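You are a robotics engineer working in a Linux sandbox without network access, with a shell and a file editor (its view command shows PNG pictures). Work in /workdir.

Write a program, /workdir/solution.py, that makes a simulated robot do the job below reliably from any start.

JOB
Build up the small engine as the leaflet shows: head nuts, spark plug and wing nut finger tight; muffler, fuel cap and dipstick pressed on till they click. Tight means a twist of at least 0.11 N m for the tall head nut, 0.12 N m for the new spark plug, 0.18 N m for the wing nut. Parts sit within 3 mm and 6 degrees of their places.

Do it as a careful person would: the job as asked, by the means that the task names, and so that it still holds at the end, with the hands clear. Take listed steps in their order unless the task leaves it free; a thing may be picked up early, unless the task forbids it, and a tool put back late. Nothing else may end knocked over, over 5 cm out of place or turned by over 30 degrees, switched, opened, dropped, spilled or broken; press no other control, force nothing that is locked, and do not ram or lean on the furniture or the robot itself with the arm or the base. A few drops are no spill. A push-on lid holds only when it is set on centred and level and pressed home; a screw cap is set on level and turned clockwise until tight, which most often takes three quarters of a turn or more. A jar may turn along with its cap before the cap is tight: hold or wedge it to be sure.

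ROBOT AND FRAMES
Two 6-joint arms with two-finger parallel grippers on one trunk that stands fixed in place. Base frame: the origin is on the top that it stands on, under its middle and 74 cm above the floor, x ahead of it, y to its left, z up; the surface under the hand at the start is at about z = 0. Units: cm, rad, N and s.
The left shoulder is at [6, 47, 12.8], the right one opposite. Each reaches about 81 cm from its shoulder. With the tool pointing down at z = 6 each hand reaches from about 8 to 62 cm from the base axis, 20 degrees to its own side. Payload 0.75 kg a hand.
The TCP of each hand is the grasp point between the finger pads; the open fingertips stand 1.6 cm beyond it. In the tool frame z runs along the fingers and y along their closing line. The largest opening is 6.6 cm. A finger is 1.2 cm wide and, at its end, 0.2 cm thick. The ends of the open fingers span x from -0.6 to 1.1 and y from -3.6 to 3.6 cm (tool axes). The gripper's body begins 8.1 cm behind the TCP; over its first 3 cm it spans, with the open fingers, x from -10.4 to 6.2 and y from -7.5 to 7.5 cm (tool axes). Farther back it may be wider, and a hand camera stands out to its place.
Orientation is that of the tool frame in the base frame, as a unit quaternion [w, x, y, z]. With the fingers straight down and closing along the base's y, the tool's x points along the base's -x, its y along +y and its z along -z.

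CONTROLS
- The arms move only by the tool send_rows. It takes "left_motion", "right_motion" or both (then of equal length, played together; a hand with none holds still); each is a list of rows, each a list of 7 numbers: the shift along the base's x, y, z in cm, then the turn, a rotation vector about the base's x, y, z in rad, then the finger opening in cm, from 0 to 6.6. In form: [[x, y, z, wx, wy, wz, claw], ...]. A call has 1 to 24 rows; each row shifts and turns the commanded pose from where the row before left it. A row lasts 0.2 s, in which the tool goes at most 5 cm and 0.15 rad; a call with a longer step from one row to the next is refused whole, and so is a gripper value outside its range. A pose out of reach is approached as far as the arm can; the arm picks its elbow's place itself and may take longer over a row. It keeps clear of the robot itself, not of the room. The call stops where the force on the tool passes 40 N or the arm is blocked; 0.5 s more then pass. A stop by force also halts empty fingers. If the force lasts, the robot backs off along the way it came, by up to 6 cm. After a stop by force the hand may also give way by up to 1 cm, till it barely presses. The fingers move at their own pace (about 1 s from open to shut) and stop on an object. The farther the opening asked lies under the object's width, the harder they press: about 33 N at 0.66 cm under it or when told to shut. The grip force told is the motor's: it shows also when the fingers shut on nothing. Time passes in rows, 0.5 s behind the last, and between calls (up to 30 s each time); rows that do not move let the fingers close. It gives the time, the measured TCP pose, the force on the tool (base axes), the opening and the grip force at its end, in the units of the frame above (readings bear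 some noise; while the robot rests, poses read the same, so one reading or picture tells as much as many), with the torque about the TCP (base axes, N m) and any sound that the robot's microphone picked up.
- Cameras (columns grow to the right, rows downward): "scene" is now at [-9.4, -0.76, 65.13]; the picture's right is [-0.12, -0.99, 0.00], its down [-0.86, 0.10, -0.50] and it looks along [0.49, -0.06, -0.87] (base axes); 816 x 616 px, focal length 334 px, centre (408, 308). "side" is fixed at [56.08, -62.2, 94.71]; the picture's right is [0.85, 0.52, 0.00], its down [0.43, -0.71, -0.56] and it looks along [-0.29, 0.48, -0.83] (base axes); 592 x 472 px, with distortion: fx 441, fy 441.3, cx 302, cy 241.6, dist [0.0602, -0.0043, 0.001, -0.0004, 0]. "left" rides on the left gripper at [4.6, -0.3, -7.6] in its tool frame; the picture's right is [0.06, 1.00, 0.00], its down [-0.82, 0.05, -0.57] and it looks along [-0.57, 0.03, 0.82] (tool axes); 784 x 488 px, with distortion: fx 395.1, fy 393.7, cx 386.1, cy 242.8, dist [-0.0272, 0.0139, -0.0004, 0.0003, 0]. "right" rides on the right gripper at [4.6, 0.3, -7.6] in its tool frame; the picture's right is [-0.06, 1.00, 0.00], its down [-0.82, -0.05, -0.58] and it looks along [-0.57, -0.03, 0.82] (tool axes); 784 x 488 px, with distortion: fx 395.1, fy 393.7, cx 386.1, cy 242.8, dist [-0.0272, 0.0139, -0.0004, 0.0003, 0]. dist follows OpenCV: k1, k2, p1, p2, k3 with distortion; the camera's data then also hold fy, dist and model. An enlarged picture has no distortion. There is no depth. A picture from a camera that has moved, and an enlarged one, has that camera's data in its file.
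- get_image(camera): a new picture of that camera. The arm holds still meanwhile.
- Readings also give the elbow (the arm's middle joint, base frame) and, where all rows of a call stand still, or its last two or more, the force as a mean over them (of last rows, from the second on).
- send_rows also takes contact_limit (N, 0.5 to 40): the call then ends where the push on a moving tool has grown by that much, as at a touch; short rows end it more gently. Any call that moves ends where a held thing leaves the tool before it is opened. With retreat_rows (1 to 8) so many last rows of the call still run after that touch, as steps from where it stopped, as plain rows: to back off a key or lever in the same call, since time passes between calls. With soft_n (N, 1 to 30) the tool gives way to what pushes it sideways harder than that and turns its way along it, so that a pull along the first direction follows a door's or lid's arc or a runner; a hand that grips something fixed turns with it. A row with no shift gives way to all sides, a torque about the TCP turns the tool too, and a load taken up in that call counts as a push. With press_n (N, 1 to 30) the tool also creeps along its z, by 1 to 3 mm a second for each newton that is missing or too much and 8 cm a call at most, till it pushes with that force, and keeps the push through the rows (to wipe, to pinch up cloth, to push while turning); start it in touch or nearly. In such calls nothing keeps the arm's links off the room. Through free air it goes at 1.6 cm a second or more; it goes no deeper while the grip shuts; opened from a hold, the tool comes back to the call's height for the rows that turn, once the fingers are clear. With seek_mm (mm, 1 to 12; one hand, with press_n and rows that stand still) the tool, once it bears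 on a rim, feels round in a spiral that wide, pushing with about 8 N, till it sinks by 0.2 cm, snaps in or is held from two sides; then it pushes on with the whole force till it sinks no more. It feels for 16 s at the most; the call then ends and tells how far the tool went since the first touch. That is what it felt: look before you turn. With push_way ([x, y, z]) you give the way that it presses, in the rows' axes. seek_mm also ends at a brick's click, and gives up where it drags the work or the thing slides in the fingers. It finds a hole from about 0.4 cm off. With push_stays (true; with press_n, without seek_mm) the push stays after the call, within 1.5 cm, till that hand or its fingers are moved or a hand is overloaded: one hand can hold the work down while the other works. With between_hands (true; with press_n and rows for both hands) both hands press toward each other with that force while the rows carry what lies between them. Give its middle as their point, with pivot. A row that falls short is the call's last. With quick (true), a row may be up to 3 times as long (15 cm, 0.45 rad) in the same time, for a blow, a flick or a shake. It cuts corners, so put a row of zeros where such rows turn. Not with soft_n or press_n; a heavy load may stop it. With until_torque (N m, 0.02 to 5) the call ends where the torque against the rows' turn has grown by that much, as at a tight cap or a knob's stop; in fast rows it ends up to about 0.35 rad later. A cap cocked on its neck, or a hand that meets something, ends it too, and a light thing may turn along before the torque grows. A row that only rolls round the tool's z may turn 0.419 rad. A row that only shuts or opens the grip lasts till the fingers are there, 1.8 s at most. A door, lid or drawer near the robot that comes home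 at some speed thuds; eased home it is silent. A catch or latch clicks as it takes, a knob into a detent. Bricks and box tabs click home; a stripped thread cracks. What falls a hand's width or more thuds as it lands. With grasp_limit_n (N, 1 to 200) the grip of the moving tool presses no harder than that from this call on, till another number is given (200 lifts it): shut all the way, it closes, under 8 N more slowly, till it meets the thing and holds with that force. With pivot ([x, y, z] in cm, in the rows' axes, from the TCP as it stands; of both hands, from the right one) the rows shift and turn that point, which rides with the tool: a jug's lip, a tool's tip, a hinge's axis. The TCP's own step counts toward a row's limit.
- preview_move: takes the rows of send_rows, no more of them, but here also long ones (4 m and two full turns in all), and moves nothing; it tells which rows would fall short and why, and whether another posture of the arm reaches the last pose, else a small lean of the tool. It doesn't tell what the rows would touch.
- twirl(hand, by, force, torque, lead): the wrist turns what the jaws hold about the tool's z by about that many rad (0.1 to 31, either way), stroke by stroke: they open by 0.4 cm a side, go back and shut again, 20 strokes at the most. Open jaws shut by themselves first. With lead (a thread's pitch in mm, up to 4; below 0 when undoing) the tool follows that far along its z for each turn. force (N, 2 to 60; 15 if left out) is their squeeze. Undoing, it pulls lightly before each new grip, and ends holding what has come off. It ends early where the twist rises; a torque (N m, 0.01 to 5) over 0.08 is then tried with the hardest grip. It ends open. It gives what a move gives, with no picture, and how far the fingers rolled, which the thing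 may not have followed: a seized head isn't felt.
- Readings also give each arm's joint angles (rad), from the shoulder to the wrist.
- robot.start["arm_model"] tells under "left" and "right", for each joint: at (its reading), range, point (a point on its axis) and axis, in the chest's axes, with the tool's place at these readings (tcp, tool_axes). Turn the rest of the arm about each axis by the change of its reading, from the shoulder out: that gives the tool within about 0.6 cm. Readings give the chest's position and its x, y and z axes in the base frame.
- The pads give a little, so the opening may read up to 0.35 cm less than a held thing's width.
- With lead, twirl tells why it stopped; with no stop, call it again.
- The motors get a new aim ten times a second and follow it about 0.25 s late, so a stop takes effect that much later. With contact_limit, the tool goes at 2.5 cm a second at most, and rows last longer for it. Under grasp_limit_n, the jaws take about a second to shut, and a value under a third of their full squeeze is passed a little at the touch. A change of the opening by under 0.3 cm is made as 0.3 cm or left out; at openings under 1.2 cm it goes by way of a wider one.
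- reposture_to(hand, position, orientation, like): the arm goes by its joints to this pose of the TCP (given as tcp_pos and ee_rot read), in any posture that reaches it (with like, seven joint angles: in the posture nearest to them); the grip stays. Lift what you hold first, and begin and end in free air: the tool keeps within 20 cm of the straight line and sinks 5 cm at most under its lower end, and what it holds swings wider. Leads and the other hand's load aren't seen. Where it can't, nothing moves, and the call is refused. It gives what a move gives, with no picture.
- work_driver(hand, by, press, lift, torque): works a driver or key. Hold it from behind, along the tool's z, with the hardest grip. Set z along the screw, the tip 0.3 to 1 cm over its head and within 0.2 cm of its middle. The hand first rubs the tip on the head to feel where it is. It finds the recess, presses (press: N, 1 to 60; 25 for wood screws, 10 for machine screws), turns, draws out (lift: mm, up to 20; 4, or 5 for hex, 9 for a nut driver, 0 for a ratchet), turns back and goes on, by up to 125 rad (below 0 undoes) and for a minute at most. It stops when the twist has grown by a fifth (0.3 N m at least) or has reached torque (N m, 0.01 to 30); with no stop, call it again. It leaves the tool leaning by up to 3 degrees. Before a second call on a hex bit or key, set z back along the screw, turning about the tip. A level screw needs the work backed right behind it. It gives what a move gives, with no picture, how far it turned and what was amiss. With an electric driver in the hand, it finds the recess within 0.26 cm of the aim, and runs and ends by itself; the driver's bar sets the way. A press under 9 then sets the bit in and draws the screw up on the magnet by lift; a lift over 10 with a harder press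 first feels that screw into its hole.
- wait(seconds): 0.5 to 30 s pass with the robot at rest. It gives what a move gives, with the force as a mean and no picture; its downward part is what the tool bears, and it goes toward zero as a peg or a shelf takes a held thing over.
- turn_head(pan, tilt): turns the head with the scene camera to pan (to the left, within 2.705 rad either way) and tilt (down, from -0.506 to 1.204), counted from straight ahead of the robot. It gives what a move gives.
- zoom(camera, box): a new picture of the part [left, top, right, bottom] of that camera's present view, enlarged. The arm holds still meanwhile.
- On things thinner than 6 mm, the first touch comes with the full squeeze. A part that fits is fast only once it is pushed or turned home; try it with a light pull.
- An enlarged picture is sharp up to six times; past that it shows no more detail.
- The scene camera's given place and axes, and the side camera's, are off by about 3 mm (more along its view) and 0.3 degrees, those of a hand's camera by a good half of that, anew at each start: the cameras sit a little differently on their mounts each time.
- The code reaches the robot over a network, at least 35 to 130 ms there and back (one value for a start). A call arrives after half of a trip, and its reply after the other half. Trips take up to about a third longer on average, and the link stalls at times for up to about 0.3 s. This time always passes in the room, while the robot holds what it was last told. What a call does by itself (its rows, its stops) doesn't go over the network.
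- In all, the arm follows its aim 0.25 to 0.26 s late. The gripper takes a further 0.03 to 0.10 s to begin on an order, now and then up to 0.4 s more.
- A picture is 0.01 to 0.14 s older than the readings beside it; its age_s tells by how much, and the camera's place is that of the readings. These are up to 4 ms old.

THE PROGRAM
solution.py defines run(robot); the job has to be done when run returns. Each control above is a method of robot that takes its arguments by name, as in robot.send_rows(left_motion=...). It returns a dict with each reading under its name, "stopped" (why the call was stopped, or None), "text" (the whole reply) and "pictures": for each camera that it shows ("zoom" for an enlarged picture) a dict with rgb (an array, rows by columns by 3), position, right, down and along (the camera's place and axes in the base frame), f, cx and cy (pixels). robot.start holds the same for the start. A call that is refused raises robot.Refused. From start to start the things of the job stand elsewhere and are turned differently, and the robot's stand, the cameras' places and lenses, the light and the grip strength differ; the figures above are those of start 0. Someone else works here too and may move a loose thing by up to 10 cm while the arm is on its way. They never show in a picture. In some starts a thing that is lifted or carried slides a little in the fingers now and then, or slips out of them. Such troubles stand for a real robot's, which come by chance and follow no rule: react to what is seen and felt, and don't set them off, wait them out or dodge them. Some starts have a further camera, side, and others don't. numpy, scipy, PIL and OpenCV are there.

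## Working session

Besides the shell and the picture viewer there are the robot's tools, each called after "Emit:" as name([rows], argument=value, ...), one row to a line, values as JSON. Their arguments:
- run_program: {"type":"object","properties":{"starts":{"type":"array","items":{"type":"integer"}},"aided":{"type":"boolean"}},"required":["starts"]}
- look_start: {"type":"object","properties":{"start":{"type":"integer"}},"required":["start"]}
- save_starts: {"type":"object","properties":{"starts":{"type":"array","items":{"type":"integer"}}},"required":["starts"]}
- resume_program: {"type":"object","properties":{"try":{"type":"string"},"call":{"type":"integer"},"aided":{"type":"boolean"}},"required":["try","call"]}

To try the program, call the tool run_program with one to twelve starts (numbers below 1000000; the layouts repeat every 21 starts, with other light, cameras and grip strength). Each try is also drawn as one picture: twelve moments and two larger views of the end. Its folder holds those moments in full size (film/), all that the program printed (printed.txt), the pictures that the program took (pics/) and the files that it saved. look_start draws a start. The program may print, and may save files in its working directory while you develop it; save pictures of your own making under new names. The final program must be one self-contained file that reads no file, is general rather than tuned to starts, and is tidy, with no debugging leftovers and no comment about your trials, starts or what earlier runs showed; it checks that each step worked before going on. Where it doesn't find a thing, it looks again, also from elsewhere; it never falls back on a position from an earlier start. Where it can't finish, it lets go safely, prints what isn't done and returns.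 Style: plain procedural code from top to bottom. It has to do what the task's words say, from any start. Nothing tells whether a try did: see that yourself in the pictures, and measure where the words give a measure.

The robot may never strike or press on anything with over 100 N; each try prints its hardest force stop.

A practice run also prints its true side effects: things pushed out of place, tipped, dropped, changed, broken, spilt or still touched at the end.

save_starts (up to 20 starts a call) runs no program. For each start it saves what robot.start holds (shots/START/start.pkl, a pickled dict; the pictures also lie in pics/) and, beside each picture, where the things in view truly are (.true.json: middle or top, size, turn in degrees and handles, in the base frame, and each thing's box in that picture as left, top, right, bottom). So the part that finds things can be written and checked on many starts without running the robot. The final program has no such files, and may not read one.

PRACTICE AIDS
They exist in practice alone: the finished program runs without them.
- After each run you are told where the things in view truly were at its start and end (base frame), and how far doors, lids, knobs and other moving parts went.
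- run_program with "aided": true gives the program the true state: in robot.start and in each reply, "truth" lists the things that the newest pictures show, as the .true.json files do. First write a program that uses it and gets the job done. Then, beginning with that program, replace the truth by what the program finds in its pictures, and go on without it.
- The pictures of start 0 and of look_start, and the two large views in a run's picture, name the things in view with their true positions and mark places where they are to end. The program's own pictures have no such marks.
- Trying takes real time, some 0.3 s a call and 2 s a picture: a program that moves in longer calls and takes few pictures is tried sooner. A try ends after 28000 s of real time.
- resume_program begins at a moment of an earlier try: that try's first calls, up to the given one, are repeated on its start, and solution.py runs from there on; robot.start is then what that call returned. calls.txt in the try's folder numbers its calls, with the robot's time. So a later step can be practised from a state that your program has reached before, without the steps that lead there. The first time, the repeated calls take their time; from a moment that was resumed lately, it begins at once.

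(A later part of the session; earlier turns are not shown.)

```bash
cd /workdir && cat src/i_grasps.py src/j_start.py src/m_job.py
```

```text
# ---------------------------------------------------------------- choosing grasps

SPINS = pose(rotation=spins(2, np.arange(24) * 15 * DEG))
LEANS = np.arange(-180, 180, 7.5) * DEG
TOO_TIGHT = 1.5


def gripping(hold, lean=0.0, flip=0):
    """The tool's pose in the part's frame for a grip, leaning from the part's axis."""
    square = turn(np.cross((0, 1, 0), hold.closing) * 90 * DEG)
    return backed(pose(hold.at, square @ about_z(np.pi * flip) @ about_y(np.pi - lean)), hold.depth)


@lru_cache(None)
def grasps_of(name):
    """The ways to hold a part, each with the tool's pose in the part's frame."""
    grasps = []
    for hold in KINDS[name].grips:
        hulls = [hull_planes(piece, 0) for piece in hand_pieces(hold.width)]
        endwise = hold.closing is UP
        for lean, flip in product(LEANS[::12] if endwise and KINDS[name].folds != 2 else LEANS, range(1 + (KINDS[name].folds == 1 or endwise))):
            tool = gripping(hold, lean, flip)
            points = place(inverse(tool), shape_of(name).creases[:, :3])
            if all((points @ planes[:, :3].T + planes[:, 3]).max(1).min() > -0.13 for planes in hulls):
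                grasps.append(SimpleNamespace(**vars(hold), tool=tool))
    return grasps


def alike(name, frame, any_spin=False):
    """The poses of a part that come to the same thing."""
    folds = KINDS[name].folds
    return frame @ SPINS[::24 if folds == 1 else 12 if folds == 2 and not any_spin else 1]


def posture_cost(joints):
    """Grows where the arm is stretched, folded, twisted or near a limit."""
    q = np.moveaxis(joints, -1, 0)
    cost = 8 * (0.8 - q[2]).clip(0) ** 2 + 4 * (q[2] - 2.6).clip(0) ** 2 + 3 * (0.7 - q[4]).clip(0) ** 2 + \
        0.12 * q[3] ** 2 + 0.03 * q[5] ** 2 + 10 * (np.abs(q[5]) - 2.7).clip(0) ** 2
    return np.where(in_range(joints), cost, np.inf)


def visit_costs(hand, tools):
    """The cost of the postures for each series of poses (series, poses, 4, 4), and those postures."""
    joints = backward(hand, tools)
    smooth = np.abs(np.diff(joints, axis=1)).max((1, 2), initial=0) < 1.0
    return np.where(smooth, posture_cost(joints).max(1), np.inf), joints


def room_cost(hand, costs, joints, openings, obstacles):
    """What the tight places add to some costs; from TOO_TIGHT on, the hand would touch something."""
    added, possible = np.full(len(costs), np.inf), np.isfinite(costs)
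    if possible.any():
        rooms = [arm_room(hand, joints[possible].reshape(-1, 6), opening, obstacles) for opening in openings]
        room = np.reshape(rooms, (len(openings), possible.sum(), -1)).min((0, 2))
        added[possible] = 0.3 / (room.clip(0) + 0.15) - 10 * room.clip(max=0)
    return added


def with_room(hand, options, openings, obstacles):
    added = room_cost(hand, options.costs, options.joints, openings, obstacles)
    return np.where(added < TOO_TIGHT, options.costs + added, np.inf)


def open_width(grasp):
    return min(grasp.width + (0.4 if grasp.sink else 0.9), 6.6)


def goals_on_engine(name, seat):
    """The poses at which a part may be let go over its seat, with their costs and the height of the way down."""
    kind = KINDS[name]
    frames = [alike(name, shifted(world.engine @ seat, UP * height), True) for height in kind.let_go]
    heights = np.repeat(kind.let_go, len(frames[0]))
    return SimpleNamespace(frames=np.vstack(frames), costs=np.abs(heights - heights[0]), rises=kind.entry + 1.5 - heights, heights=heights,
                           dearest=DEAR)


def lift_of(part):
    """How far a part has to go straight up to come free."""
    foot = part.frame[:3, 3]
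    if part.seated:
        return 1.5 + max(part.seat[2, 3] + KINDS[part.name].entry - foot[2], 0)
    if 'rack' in world.furniture and distance_to(bulk_of('rack'), place(inverse(world.furniture['rack']), foot + UP * 0.5)) < 0:
        return 1.2 + RACK_TOP - foot[2]
    return 1.1 if part.frame[2, 3] < STAND_TOP - 0.4 or tilt(part.frame) > 0.5 else 1.5


def pick_frames(part):
    """The frames of a part that a grasp may be applied to; of one that lies, the first is rolled level."""
    x, y, z = part.frame[2, :3]
    return alike(part.name, part.frame @ pose(rotation=about_z(wrapped(np.arctan2(-x, y), np.pi) * (abs(z) < 0.8))))


def pick_options(part, hand, hold, tools):
    """Rates some poses of the tool for a pick; each is first raised as far as the table asks."""
    index = np.nonzero((tools[:, 2, 2] < -0.4) & (np.abs(tools[:, 2, 1]) < 0.45))[0]
    rises = (-over_table(tools[index], open_width(hold))).clip(0)
    tools = shifted(tools[index], rises[:, None] * UP)
    costs, joints = visit_costs(hand, np.stack([backed(tools, 5.5), backed(tools, 2), tools, shifted(tools, UP * lift_of(part))], 1))
    costs += hold.cost + 1.5 * (tools[:, 2, 2] + 1) + 6 * tools[:, 2, 1] ** 2 + np.where(hold.depth + rises < TIP - 0.12, 2 * rises, np.inf)
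    for tried in world.tried:
        unlike = norm(tools[:, :3, 2] - tried[:3, 2], axis=1) + norm(np.cross(tools[:, :3, 1], tried[:3, 1]), axis=1)
        costs += 0.8 * (unlike < 0.3) * (norm(tools[:, :3, 3] - tried[:3, 3], axis=1) < 3)
    return SimpleNamespace(tools=tools, costs=costs, joints=joints, index=index)


def put_options(goals, hand, grip, opening):
    tools = goals.frames @ grip
    index = np.nonzero((tools[:, 2, 2] < 0.15) & (np.abs(tools[:, 2, 1]) < 0.45))[0]
    tools, rises = tools[index], goals.rises[index, None] * UP
    costs, joints = visit_costs(hand, np.stack([shifted(tools, rises), shifted(tools, rises / 2), tools, backed(tools, 2.5)], 1))
    costs += goals.costs[index] + 1.5 * (tools[:, 2, 2] + 1) + np.where(over_table(tools, opening) > -0.3, 0, np.inf)
    return SimpleNamespace(tools=tools, costs=costs, joints=joints, index=index)


def odd_grasps(part):
    """Grasps a little askew that get at a part in a tight place, found by trial and error."""
    random, obstacles, frames, grasps = np.random.default_rng(len(world.tried)), things([part]), pick_frames(part), []
    for hand, hold in product(HANDS, KINDS[part.name].grips):
        square = np.array([grasp.tool for grasp in grasps_of(part.name) if grasp.at is hold.at])
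        spin, choice = np.mgrid[:len(frames), :len(square)].reshape(2, -1)
        askew, best = np.zeros((len(spin), 3)), []
        for scatter in (0.8, 0.5, 0.3, 0.15):
            askew = (askew + random.normal(0, scatter, askew.shape)).clip(-1, 1)
            bent = pose(UP * hold.depth, Rotation.from_rotvec(askew * [0.2, 0.1, 0.4]).as_matrix())
            tools = square[choice] @ backed(bent, hold.depth)
            picks = pick_options(part, hand, hold, frames[spin] @ tools)
            costs = picks.costs + room_cost(hand, picks.costs, picks.joints, [open_width(hold)], obstacles)
            order = np.argsort(costs + 0.4 * askew[picks.index, 2] ** 2)[:min(12, np.isfinite(costs).sum())]
            best = picks.index[order].repeat(10)
            if not len(best):
                break
            spin, choice, askew = spin[best], choice[best], askew[best]
        grasps += [SimpleNamespace(**vars(hold), tool=tools[k]) for k in best[:30:10]]
    return grasps


def plan_move(part, goals, more_grasps=()):
    """The best grasp to take a part from where it is to one of some goals."""
    obstacles, frames, options = things([part]), pick_frames(part), []
    for hand, grasp in product(HANDS, [*grasps_of(part.name), *more_grasps]):
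        picks = pick_options(part, hand, grasp, frames @ grasp.tool)
        if np.isfinite(picks.costs).any() and grasp.cost < goals.dearest:
            puts = put_options(goals, hand, grasp.tool, open_width(grasp))
            options.append((picks.costs.min() + puts.costs.min(initial=np.inf), hand, grasp, picks, puts))
    best = SimpleNamespace(cost=np.inf)
    for bound, hand, grasp, picks, puts in sorted(options, key=lambda option: option[0]):
        if bound + 0.3 >= best.cost:
            break
        pick_costs = with_room(hand, picks, [open_width(grasp)], obstacles)
        if pick_costs.min() + puts.costs.min() < best.cost:
            put_costs = with_room(hand, puts, [grasp.width, min(grasp.width + KINDS[part.name].spread, 6.6)], obstacles)
            while pick_costs.min() + put_costs.min() < best.cost and not clears_base(hand, picks.joints[pick_costs.argmin(), 2]):
                pick_costs[pick_costs.argmin()] = np.inf
            if pick_costs.min() + put_costs.min() < best.cost:
                best = SimpleNamespace(cost=pick_costs.min() + put_costs.min(), hand=hand, grasp=grasp,
                                       pick=picks.tools[pick_costs.argmin()], put=puts.tools[put_costs.argmin()],
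                                       goal=puts.index[put_costs.argmin()])
    return best


def resting_pose(name, spot, lean, yaw):
    """A part on the table with its middle over a spot, its top leaning by so many degrees towards yaw."""
    shape, rotation = shape_of(name), about_z(yaw) @ about_y(lean * DEG) @ about_z(90 * DEG)
    low = (shape.creases[:, :3] @ rotation[2]).min()
    return pose((*(spot - (rotation @ shape.middle)[:2]), -low), rotation)


def free_spots(part):
    """For each arm a roomy spot in easy reach, and one between the arms."""
    spots = np.mgrid[10:46:1.5, -48:48.1:1.5].reshape(2, -1).T
    around = np.vstack([polygon(radius, 12) for radius in (0.1, 2.5, 5)])
    balls = np.dstack([spots[:, None] + around, np.ones((len(spots), len(around)))])
    obstacles = things([part])
    room = np.minimum(room_around(balls, 0.0, obstacles), room_around(balls + UP * 8, 0.0, obstacles))
    reach = np.array([norm(spots - SHOULDER[hand][:2], axis=1) for hand in HANDS])
    merits = [room.clip(max=3) - 0.01 * (reach[k] - 38) ** 2 - 0.03 * norm(spots - part.frame[:2, 3], axis=1) for k in (0, 1)]
    return [spots[merit.argmax()] for merit in merits + [room.clip(max=3) - 0.01 * (reach.max(0) - 38) ** 2]]


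def goals_on_table(part, goals):
    """Poses on the table from which the part could well be taken to its goals."""
    frames, costs = [], []
    for spot in free_spots(part):
        yaw = heading(SHOULDER[HANDS[int(spot[1] < 0)]][:2] - spot)
        for lean in set(KINDS[part.name].rests) - {180}:
            for swing in [0] if lean == 0 and KINDS[part.name].folds != 1 else [0, -50, 50] if lean else range(0, 360, 60):
                frame = resting_pose(part.name, spot, lean, yaw + swing * DEG)
                if room_around(outer_points(part.name, frame[None]), 0.0, things([part]))[0] > 1:
                    stand_in = SimpleNamespace(**{**vars(part), 'frame': frame})
                    real, part.frame = part.frame, None
                    cost = plan_move(stand_in, goals).cost
                    part.frame = real
                    frames += list(alike(part.name, shifted(frame, UP * 0.1), lean == 0))
                    costs += [cost] * (len(frames) - len(costs))
    return SimpleNamespace(frames=np.reshape(frames, (-1, 4, 4)), costs=np.array(costs), rises=np.full(len(costs), 3.0),
                           dearest=np.inf)


# ---------------------------------------------------------------- getting to know the engine and the arms

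def begin(robot):
    world.robot, world.reading, world.clicked = robot, robot.start, False
    world.errors, world.sightings = np.zeros(len(ERROR_SPREADS)), []
    world.furniture, world.parts, world.ruled_out, world.tried = {}, [], [], []
    world.lenses = {hand: make_view(robot.start['pictures'][hand]) for hand in HANDS}
    world.arms = {hand: SimpleNamespace(aim=None, bias=np.zeros(6), opening=6.6, mount=inverse(read_tool(hand)) @ world.lenses[hand].frame)
                  for hand in HANDS}
    world.engine = pose((30, 0, 0))
    for hand in HANDS:
        retake(hand)


def find_engine():
    for hand in HANDS:
        park(hand)
    for pan in (0.0, 0.25, -0.25):
        ask('turn_head', pan=pan, tilt=0.98)
        view = world.lenses['scene'] = look('scene')
        starts = [pose((32, 40 * pan, 0), about_z(yaw)) for yaw in np.arange(-24, 25, 8) * DEG]
        result = search(shape_of('engine'), starts, [view], freedom((32, 40 * pan, 10), [6, 6, 0.2], [0.003, 0.003, 0.1]), 14, 5, 1200)
        if result.score > 0.4:
            world.errors[:4] = *result.frame[:2, 3], 0, heading(result.frame[:3, 0])
            world.engine = engine_pose(world.errors)
            if sight_engine(look('scene', place(world.engine, UP * 12), 15), 1.0) is not None:
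                return
    raise Trouble('the engine is not to be seen')


def viewing_pose(hand, point, distance, swing, lean, roll):
    """The tool's pose that shows a point above the fingertips; swing and roll count from the arm's own side."""
    side = heading(point - SHOULDER[hand])
    rotation = about_z(side + swing) @ about_y(np.pi - lean) @ about_z(roll)
    return pose(point, rotation) @ pose((1.5 + 0.12 * distance, 0, -distance))


def calibrate_arm(hand):
    """Looks at the engine from several sides, which shows how far the arm's readings are off."""
    park(other(hand))
    side, sighted = 1 if hand == 'left' else -1, 0
    for distance, swing, lean, roll in ((14, 0, 30, 0), (11, 45, 35, -20), (9, 0, 12, 75), (9, -40, 45, 20), (9, 0, 15, -70),
                                        (12, 20, 55, 0), (16, -20, 25, 30)):
        joints = backward(hand, viewing_pose(hand, place(world.engine, UP * DECK), distance, *np.array([swing * side, lean, roll * side]) * DEG))
        if sighted < 5 and in_range(joints):
            travel(hand, joints)
            sighted += sight_engine(look(hand), (6, 3, 1.5, 1, 0.8)[sighted]) is not None
    if sighted < 3:
        raise Trouble(f'the {hand} hand does not see the engine')
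    park(hand, watching=True)
    sight_engine(look(hand, place(world.engine, UP * DECK), 12), 1.5)


# ---------------------------------------------------------------- the job

def look_at_seat(part):
    """Brings a hand's camera to a part's seat; gives the hand."""
    point, options = middle_of(part.name, world.engine @ part.seat), []
    for hand, swing, lean in product(HANDS, (-0.5, 0, 0.5), (0.15, 0.4)):
        joints = backward(hand, viewing_pose(hand, point, 8, swing, lean, 0))
        options.append((posture_cost(joints) + 0.01 * norm(point - SHOULDER[hand]) + 10 * (path_room(hand, joints[None])[0] < 1), hand, joints))
    _, hand, joints = min(options, key=lambda option: option[0])
    park(other(hand), watching=True)
    world.arms[hand].opening = 6.6
    travel(hand, joints)
    return hand


def height_on_seat(part, hand):
    """How high a part stands over its place, as the hand sees it from where it is or from a better place."""
    height = sight_seated(part, hand)
    if height is None:
        height = sight_seated(part, look_at_seat(part))
    if height is None:
        lose(part, 'is not on its place')
    return height


def part_for(name, seat):
    """The part that is on this seat already, else the handiest loose one; one that is nowhere may have fallen into place."""
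    for searched in (False, True):
        parts = [part for part in world.parts if part.name == name and (part.seat is seat or not part.seated)]
        for part in parts:
            part.seat = seat
        if len(parts) > 1:
            return min(parts, key=lambda part: -1 if part.seated else plan_move(part, goals_on_engine(name, seat)).cost)
        if parts:
            return parts[0]
        if not searched:
            survey()
    part = new_part(name, world.engine @ seat)
    part.seat, part.seated = seat, True
    world.parts.append(part)
    height_on_seat(part, look_at_seat(part))
    return part


def fit_on(name, seat):
    """Sets a part on its seat, fastens it and checks that it is down."""
    kind, part = KINDS[name], part_for(name, seat)
    height = height_on_seat(part, look_at_seat(part) if part.seated else bring(part))
    if height > kind.stop + 0.35 and not kind.top:
        height = height_on_seat(part, bring(part))
    if kind.thread:
        height = height_on_seat(part, screw_down(part))
    if kind.top and (not world.clicked if kind.stop else height > 0.2):
        height = height_on_seat(part, press_home(part))
    if kind.top and kind.stop and not world.clicked:
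        raise Trouble(f'the {name} has not clicked')
    if height > 0.25 + 0.3 * world.clicked:
        raise Trouble(f'the {name} stands too high')
    world.tried, world.clicked = [], False


def set_aside(part):
    """Sets a held part on a free spot of the table."""
    table = goals_on_table(part, goals_on_engine(part.name, part.seat))
    table.costs, opening = table.costs.clip(max=10), width_now(part.hand) + 1
    puts = put_options(table, part.hand, inverse(part.in_hand), opening)
    costs = with_room(part.hand, puts, [opening], things([part]))
    if np.isfinite(costs).any():
        put_down(part, puts.tools[costs.argmin()], table.frames[puts.index[costs.argmin()]])
    else:
        put_down(part, world.tried[-1], part.frame)


def clear_hands():
    """Empties the hands safely and takes them out of the way."""
    for hand in HANDS:
        part = held_by(hand)
        if part and width_now(hand) > 0.2:
            set_aside(part)
        elif part:
            world.parts = [kept for kept in world.parts if kept is not part]
        if world.arms[hand].opening < width_now(hand) - 0.2:
            set_fingers(hand, width_now(hand) + 0.8)
        park(hand)


def persist(action, *arguments):
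    """Does a step, starting over with clear hands after any trouble; tells whether it got done."""
    for attempt in range(8):
        try:
            if attempt:
                clear_hands()
            action(*arguments)
            return True
        except (Trouble, world.robot.Refused) as trouble:
            print(f'trouble: {trouble}')
    return False


def get_ready():
    find_engine()
    find_leaflet()
    for hand in HANDS:
        calibrate_arm(hand)
    survey()


def run(robot):
    begin(robot)
    steps = [(name, seat) for name, kind in KINDS.items() for seat in kind.seats]
    if persist(get_ready):
        while steps and persist(fit_on, *steps[0]):
            steps.pop(0)
    persist(clear_hands)
    print('not done: ' + ', '.join(name for name, _ in steps) if steps else 'the engine is built')
```

```bash
cd /workdir && cat src/k_handling.py
```

```text
# ---------------------------------------------------------------- seeing a part from close by

FINE = [0.2, 0.15, 0.1, 0.07, 0.05, 0.04]


def new_part(name, frame):
    return SimpleNamespace(name=name, frame=frame, hand=None, in_hand=None, seat=None, seated=False)


def lose(part, why):
    world.parts = [kept for kept in world.parts if kept is not part]
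    raise Trouble(f'the {part.name} {why}')


def middle_of(name, frame):
    return place(frame, shape_of(name).middle)


def twins(name, frame):
    """A pose and those easily taken for it: a hexagon turned on by half a face, a wing nut rolled onto a wing."""
    angles = {6: (0, 30), 2: (0, 20, -20)}.get(KINDS[name].folds if name in KINDS else 1, (0,))
    return [frame @ pose(rotation=about_z(angle * DEG)) for angle in angles]


def resting_freedom(name, frame, reach, height=0.15):
    spin = min(0.3 * reach, 0.2) if name not in KINDS or KINDS[name].folds or tilt(frame) > 0.5 else 0.0
    return freedom(middle_of(name, frame), [reach, reach, height], [0.012, 0.012, spin])


def sight_part(part, start, views, reach):
    """Fits a part that stands about in some views, the newest first; tells whether it is there."""
    hide_behind(views, [part])
    result = search(shape_of(part.name), twins(part.name, start), views, resting_freedom(part.name, start, reach * 0.6), reach)
    if result.score > 0.4 and result.count > 20:
        part.frame = result.frame
        return True
    return False


def sight_held(part, views):
    """Fits a part in the fingers. It likely sits as before, but it may have slid."""
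    hide_behind(views, [part])
    tool, shape = tool_now(part.hand), shape_of(part.name)
    before, pivot, axes = tool @ part.in_hand, place(tool, UP * 1.1), tool[:3, :3]
    free = freedom(pivot, [0.06, 0.07, 0.06], [0.03, 0.03, 0.03], axes)
    result = max((fit(shape, start, views, free, FINE) for start in twins(part.name, before)), key=lambda found: found.score)
    swings = [(0, angle, 0) for angle in (0, -0.1, 0.1, -0.2, 0.2, -0.3, 0.3)] + [(0, 0, angle) for angle in (-0.15, 0.15, -0.3, 0.3)]
    starts = [start for swing in swings for start in twins(part.name, turned(before, axes @ swing, pivot))]
    slid = search(shape, starts, views, freedom(pivot, [0.3, 0.08, 0.3], [0.04, 0.1, 0.06], axes), 1.0, 2)
    if slid.score > result.score + 0.08 + 0.1 * (result.score > 0.5) and slid.count > 0.7 * result.count:
        result = slid
    if result.score < 0.3 or result.count < 15 or width_now(part.hand) < 0.2:
        raise Trouble(f'the {part.name} is not in the hand')
    part.in_hand = inverse(tool) @ result.frame


def views_round(part, hand):
    """Views of a part's seat from the working hand, the idle hand and the head, and the seat's pose in them."""
    park(other(hand), watching=True)
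    views = [look(hand)]
    engine = sight_engine(views[0])
    engine = world.engine if engine is None else engine
    for camera in (other(hand), 'scene'):
        view = look(camera, place(engine, (*part.seat[:2, 3], DECK + 1)), 9)
        result = fit_engine(view, 0.7)
        if result is not None:
            view.frame = engine @ inverse(result.frame) @ view.frame
            views.append(view)
    return views, engine @ part.seat


def sight_seated(part, hand):
    """Fits a part on or above its seat; gives its height, or None if it isn't there."""
    kind, shape = KINDS[part.name], shape_of(part.name)
    views, seat = views_round(part, hand)
    seat, turns = unspun(part.name, seat, part.frame), np.arange(6 if kind.folds == 6 else 1) * 10 * DEG
    play = 0.12 if part.name in ('element', 'strainer') else 0.04
    free = freedom(middle_of(part.name, seat), [play, play, 0.4], [0.015, 0.015, 0.15 if kind.folds > 1 else 0.01])
    starts = [shifted(seat, UP * height) @ pose(rotation=about_z(angle)) for height in np.arange(0, kind.entry + 0.3, 0.4) for angle in turns]
    result = search(shape, starts, hide_behind(views, [part]), free, 0.3, 3)
    if result.score < 0.35 or result.count < 15:
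        return None
    part.frame = result.frame
    return place(inverse(seat), result.frame[:3, 3])[2]


# ---------------------------------------------------------------- taking and putting

NUDGES = [(0, 0), (0, 0), (0.1, 0), (-0.1, 0), (0, 0.1), (0, -0.1)]


def unspun(name, target, frame):
    """The target, turned about its axis as the frame is, if the part's spin makes no difference."""
    if KINDS[name].folds == 1:
        return target
    rotation = (inverse(target) @ frame)[:3, :3]
    return target @ pose(rotation=about_z(np.arctan2(rotation[1, 0] - rotation[0, 1], rotation[0, 0] + rotation[1, 1])))


def carried_along(name, before, after):
    """The least motion that takes a part from one pose to another."""
    return (after if KINDS[name].folds == 2 and tilt(before) < 0.5 else unspun(name, after, before)) @ inverse(before)


def tool_for(part, target, like):
    """The tool's pose, nearest to another one, that brings the held part to a target."""
    return unspun(part.name, target, like @ part.in_hand) @ inverse(part.in_hand)


def take(part, plan):
    """Picks a part up; if it lies so that the plan no longer serves, tells so and leaves it."""
    hand, grasp, arm, start = plan.hand, plan.grasp, world.arms[plan.hand], part.frame
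    park(other(hand))
    world.tried.append(plan.pick)
    arm.opening = min(open_width(grasp) + 0.5, 6.6)
    travel(hand, backward(hand, backed(plan.pick, 5.5)))
    views = []
    for back in (2.8, 0.8, 0):
        views.insert(0, look(hand))
        if not sight_part(part, start, views, 1.5):
            world.tried.pop()
            world.ruled_out.append((part.name, middle_of(part.name, start)))
            lose(part, 'is not where it was')
        pick = carried_along(part.name, start, part.frame) @ plan.pick
        drift = UP * (part.frame[2, 3] - start[2, 3])
        way_in = backward(hand, shifted(line(backed(pick, 4), pick, 4), -drift))
        if back > 1 and arm_room(hand, way_in, open_width(grasp), things([part])).min() < -0.1:
            part.frame = shifted(part.frame, -drift)
            return False
        arm.opening = open_width(grasp)
        glide(hand, backed(pick, back), 0.8, back > 1)
        settle(hand, backed(pick, back), 0.06 if grasp.sink else 0.1, UP * TIP)
    if (tool_now(hand) - pick)[2, 3] > 0.35:
        raise Trouble(f'the fingers do not get down to the {part.name}')
    if grasp.sink:
        set_fingers(hand, 0, grasp_limit_n=3)
        glide(hand, backed(pick, -grasp.sink), 0.15, False)
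    set_fingers(hand, 0, grasp_limit_n=KINDS[part.name].squeeze)
    tool, lift = tool_now(hand), lift_of(part)
    part.hand, part.in_hand, part.seated = hand, inverse(tool) @ part.frame, False
    part.in_hand[1, 3] -= place(part.in_hand, grasp.at)[1]
    glide(hand, shifted(tool, UP * lift), 0.5, False)
    sight_held(part, [look(hand)])
    return True


def height_over(part, seat):
    return place(inverse(seat), (tool_now(part.hand) @ part.in_hand)[:3, 3])[2]


def lower_into(part, put, lowest):
    """Brings the held part over its seat and down to a height above it; where it catches, tries again close by."""
    hand, kind = part.hand, KINDS[part.name]
    travel(hand, backward(hand, tool_for(part, shifted(world.engine @ part.seat, UP * (kind.entry + 1.5)), put)))
    for attempt, nudge in enumerate(NUDGES):
        for above in (0.8, 0.25)[attempt > 0:]:
            views, seat = views_round(part, hand)
            sight_held(part, views)
            target = shifted(seat, (*nudge, 0))
            settle(hand, tool_for(part, shifted(target, UP * (kind.entry + above)), put), 0.04 + 0.1 * above, part.in_hand[:3, 3])
        for height in sorted({max(kind.entry - 0.7, lowest), lowest}, reverse=True):
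            glide(hand, tool_for(part, shifted(target, UP * height), put), 0.25, False)
            if height_over(part, seat) > max(height, kind.stop) + min(0.35, (kind.entry - kind.stop) / 2):
                break
        else:
            return shifted(seat, UP * kind.stop)
        glide(hand, tool_for(part, shifted(target, UP * (kind.entry + 0.8)), put), 0.5, False)
    raise Trouble(f'the {part.name} does not go in')


def let_go(part, frame):
    hand = part.hand
    frame = unspun(part.name, frame, tool_now(hand) @ part.in_hand)
    set_fingers(hand, width_now(hand) + 0.3 + KINDS[part.name].spread)
    part.hand, part.frame = None, frame
    glide(hand, backed(tool_now(hand), 3.5), 0.7)


def put_down(part, put, target):
    """Sets the held part on the table."""
    hand = part.hand
    travel(hand, backward(hand, tool_for(part, shifted(target, UP * 3), put)))
    glide(hand, tool_for(part, shifted(target, UP * 0.5), put), 0.6)
    down = tool_for(part, shifted(target, -UP * 0.15), put)
    glide(hand, shifted(down, UP * max(-over_table(down, width_now(hand) + 1), 0)), 0.2, False)
    let_go(part, shifted(target, -UP * 0.1))


def bring(part):
    """Takes a part, by way of the table if it lies awkwardly, and sets it on its seat; gives the hand that did it."""
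    for _ in range(6):
        goals = goals_on_engine(part.name, part.seat)
        plan = plan_move(part, goals)
        if plan.cost > 4.0:
            table = goals_on_table(part, goals)
            first = plan_move(part, table, odd_grasps(part))
            if first.cost + 1 < plan.cost:
                if take(part, first):
                    put_down(part, first.put, table.frames[first.goal])
                continue
        if np.isfinite(plan.cost) and take(part, plan):
            frame, part.seated = lower_into(part, plan.put, goals.heights[plan.goal]), True
            let_go(part, frame)
            return plan.hand
    raise Trouble(f'there is no way to take the {part.name}')


# ---------------------------------------------------------------- screwing and pressing

def twist_now(hand):
    """The torque against a clockwise turn, the wrist's friction included."""
    return -np.dot(world.reading[hand + '_wrist_torque'], tool_now(hand)[:3, 2])


def roll(hand, angle, opening, joints=None, **limits):
    """Sets the fingers and turns the last joint alone, the others resting at some angles; tells if it got through."""
    arm, count = world.arms[hand], int(abs(angle) / 0.41) + 1
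    rows = [[0.0] * 6 + [opening]] * (opening != arm.opening)
    if joints is not None:
        aim = np.r_[aim_for(hand, joints)[:5], arm.aim[5]]
        rows += [row for row, _ in rows_through(hand, [aim], opening)]
        arm.aim = aim
    rows += [[0.0] * 3 + (forward(hand, arm.aim)[:3, 2] * angle / count).tolist() + [opening]] * count
    arm.aim, arm.opening = arm.aim + angle * np.eye(6)[5], opening
    if ask('send_rows', **{hand + '_motion': rows}, **limits)['stopped']:
        retake(hand)
        return False
    return True


def from_above(part, hold, opening, lean_cost, sweep):
    """The hand and the pose for a grip along a part's axis, leaning no more than the reach asks."""
    point, options = place(part.frame, hold.at), []
    for hand, lean in product(HANDS, np.array([0, 2, 3, 4, 5, 6.5, 10, 15, 22]) * DEG):
        axis = np.cross(UP, unit((SHOULDER[hand] - point) * [1, 1, 0]))
        tools = np.array([turned(frame @ gripping(hold), axis * lean, point) for frame in part.frame @ SPINS[::24 // (KINDS[part.name].folds or 8)]])
        costs, joints = visit_costs(hand, tools[:, None])
        room = arm_room(hand, joints[:, 0], opening, things([part]))
        costs += lean_cost * lean + np.where((room.min() if sweep else room) > 0, 0, 10) + 0.1 * np.abs(joints[:, 0, 5] + sweep)
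        options.append((costs.min(), hand, tools[costs.argmin()]))
    cost, hand, tool = min(options, key=lambda option: option[0])
    if cost > 10:
        raise Trouble(f'the {part.name} is out of reach')
    return hand, tool


def hover_over(part, hand, tool):
    """Goes to just above a pose at a part on its seat and looks; gives the corrected pose and the part's height."""
    start, kind = part.frame, KINDS[part.name]
    park(other(hand), watching=True)
    joints = backward(hand, tool)
    travel(hand, raised(hand, joints, 2.6))
    height = sight_seated(part, hand)
    if height is None:
        lose(part, 'is not on its place')
    spin = heading((inverse(start) @ part.frame)[:3, 0]) * bool(kind.folds)
    spin = wrapped(spin, 2 * np.pi / (kind.folds or 1))
    return shifted(tool, part.frame[:3, 3] - start[:3, 3]) @ pose(rotation=about_z(-spin)), height


def wrist_friction(hand):
    opening, twists = world.arms[hand].opening, []
    for angle in (0.15, -0.15):
        roll(hand, angle, opening, grasp_limit_n=200)
        twists.append(twist_now(hand))
    return np.clip((twists[0] - twists[1]) / 2, 0.07, 0.2)


def screw_down(part):
    """Turns a part down its thread until it is tight: in long strokes at first, then feeling the twist step by step."""
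    kind = KINDS[part.name]
    thread, face, lead = kind.thread, 2 * np.pi / kind.folds, kind.thread.pitch / (2 * np.pi)
    opening, end = thread.hold.width + 0.75, (face * (5.4 // face) + thread.play) / 2
    hand, tool = from_above(part, thread.hold, opening, 25, end)
    arm = world.arms[hand]
    arm.opening = opening
    tool, first = hover_over(part, hand, tool)
    glide(hand, backed(tool, 1.2), 0.6)
    settle(hand, tool, 0.07, UP)
    friction, twist, wary, play = wrist_friction(hand), 0.0, 0, thread.play
    height = kind.stop if first > kind.stop - 0.25 else first
    while twist < thread.twist and height > -0.4:
        joints = backward(hand, shifted(tool, UP * (max(height, 0) - first)))
        if arm.aim[5] > end - 0.05 and twist < 0.1 or arm.aim[5] > 2.9:
            roll(hand, -face * ((arm.aim[5] + end + 0.1 - thread.play) // face) - thread.play, opening, joints)
            settle(hand, forward(hand, np.r_[joints[:5], joints_now(hand)[5]]), 0.2, UP)
            play = thread.play
        before, free = joints_now(hand)[5], min(end - arm.aim[5], (height - 0.08) / lead + play)
        rest = joints if arm.opening == opening else None
        if free > 0.5 and wary <= 0 and twist < 0.1:
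            wary = 0 if roll(hand, free, thread.shut, rest, until_torque=0.16) else 2
        else:
            roll(hand, 0.08 if twist > 0.1 or wary == 2 else 0.3, thread.shut, rest)
            wary -= 1
        done = max(joints_now(hand)[5] - before, 0.05)
        twist, height, play = twist_now(hand) - friction, height - max(done - play, 0) * lead, max(play - done, 0)
        if width_now(hand) < 1.0:
            twist, height = 0.0, -1.0
    roll(hand, -thread.play / 2, opening + 0.3)
    glide(hand, forward(hand, raised(hand, joints_now(hand), 2.8)), 0.7)
    if twist < thread.twist:
        raise Trouble(f'the {part.name} does not get tight')
    return hand


def press_home(part):
    """Pushes a part down with the shut fingers, harder and harder, until it clicks; a valve only until it is down."""
    kind = KINDS[part.name]
    hand, tool = from_above(part, grip(kind.top, 0, TIP), 0.0, 3, 0)
    world.arms[hand].opening = 2.0
    tool, height = hover_over(part, hand, tool)
    set_fingers(hand, 0, grasp_limit_n=200)
    settle(hand, shifted(tool, UP * 0.3), 0.1, UP * TIP)
    for force in (10, 17, 24, 30):
        reply = ask('send_rows', **{hand + '_motion': [[0.0] * 7] * 10}, press_n=force, push_way=[0, 0, -1])
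        if world.clicked or reply['stopped'] or tool_now(hand)[2, 3] < tool[2, 3] - height - (0.8 if kind.stop else 0):
            break
    retake(hand)
    world.arms[hand].opening = 2.0
    travel(hand, raised(hand, joints_now(hand), 3.5))
    return hand
```

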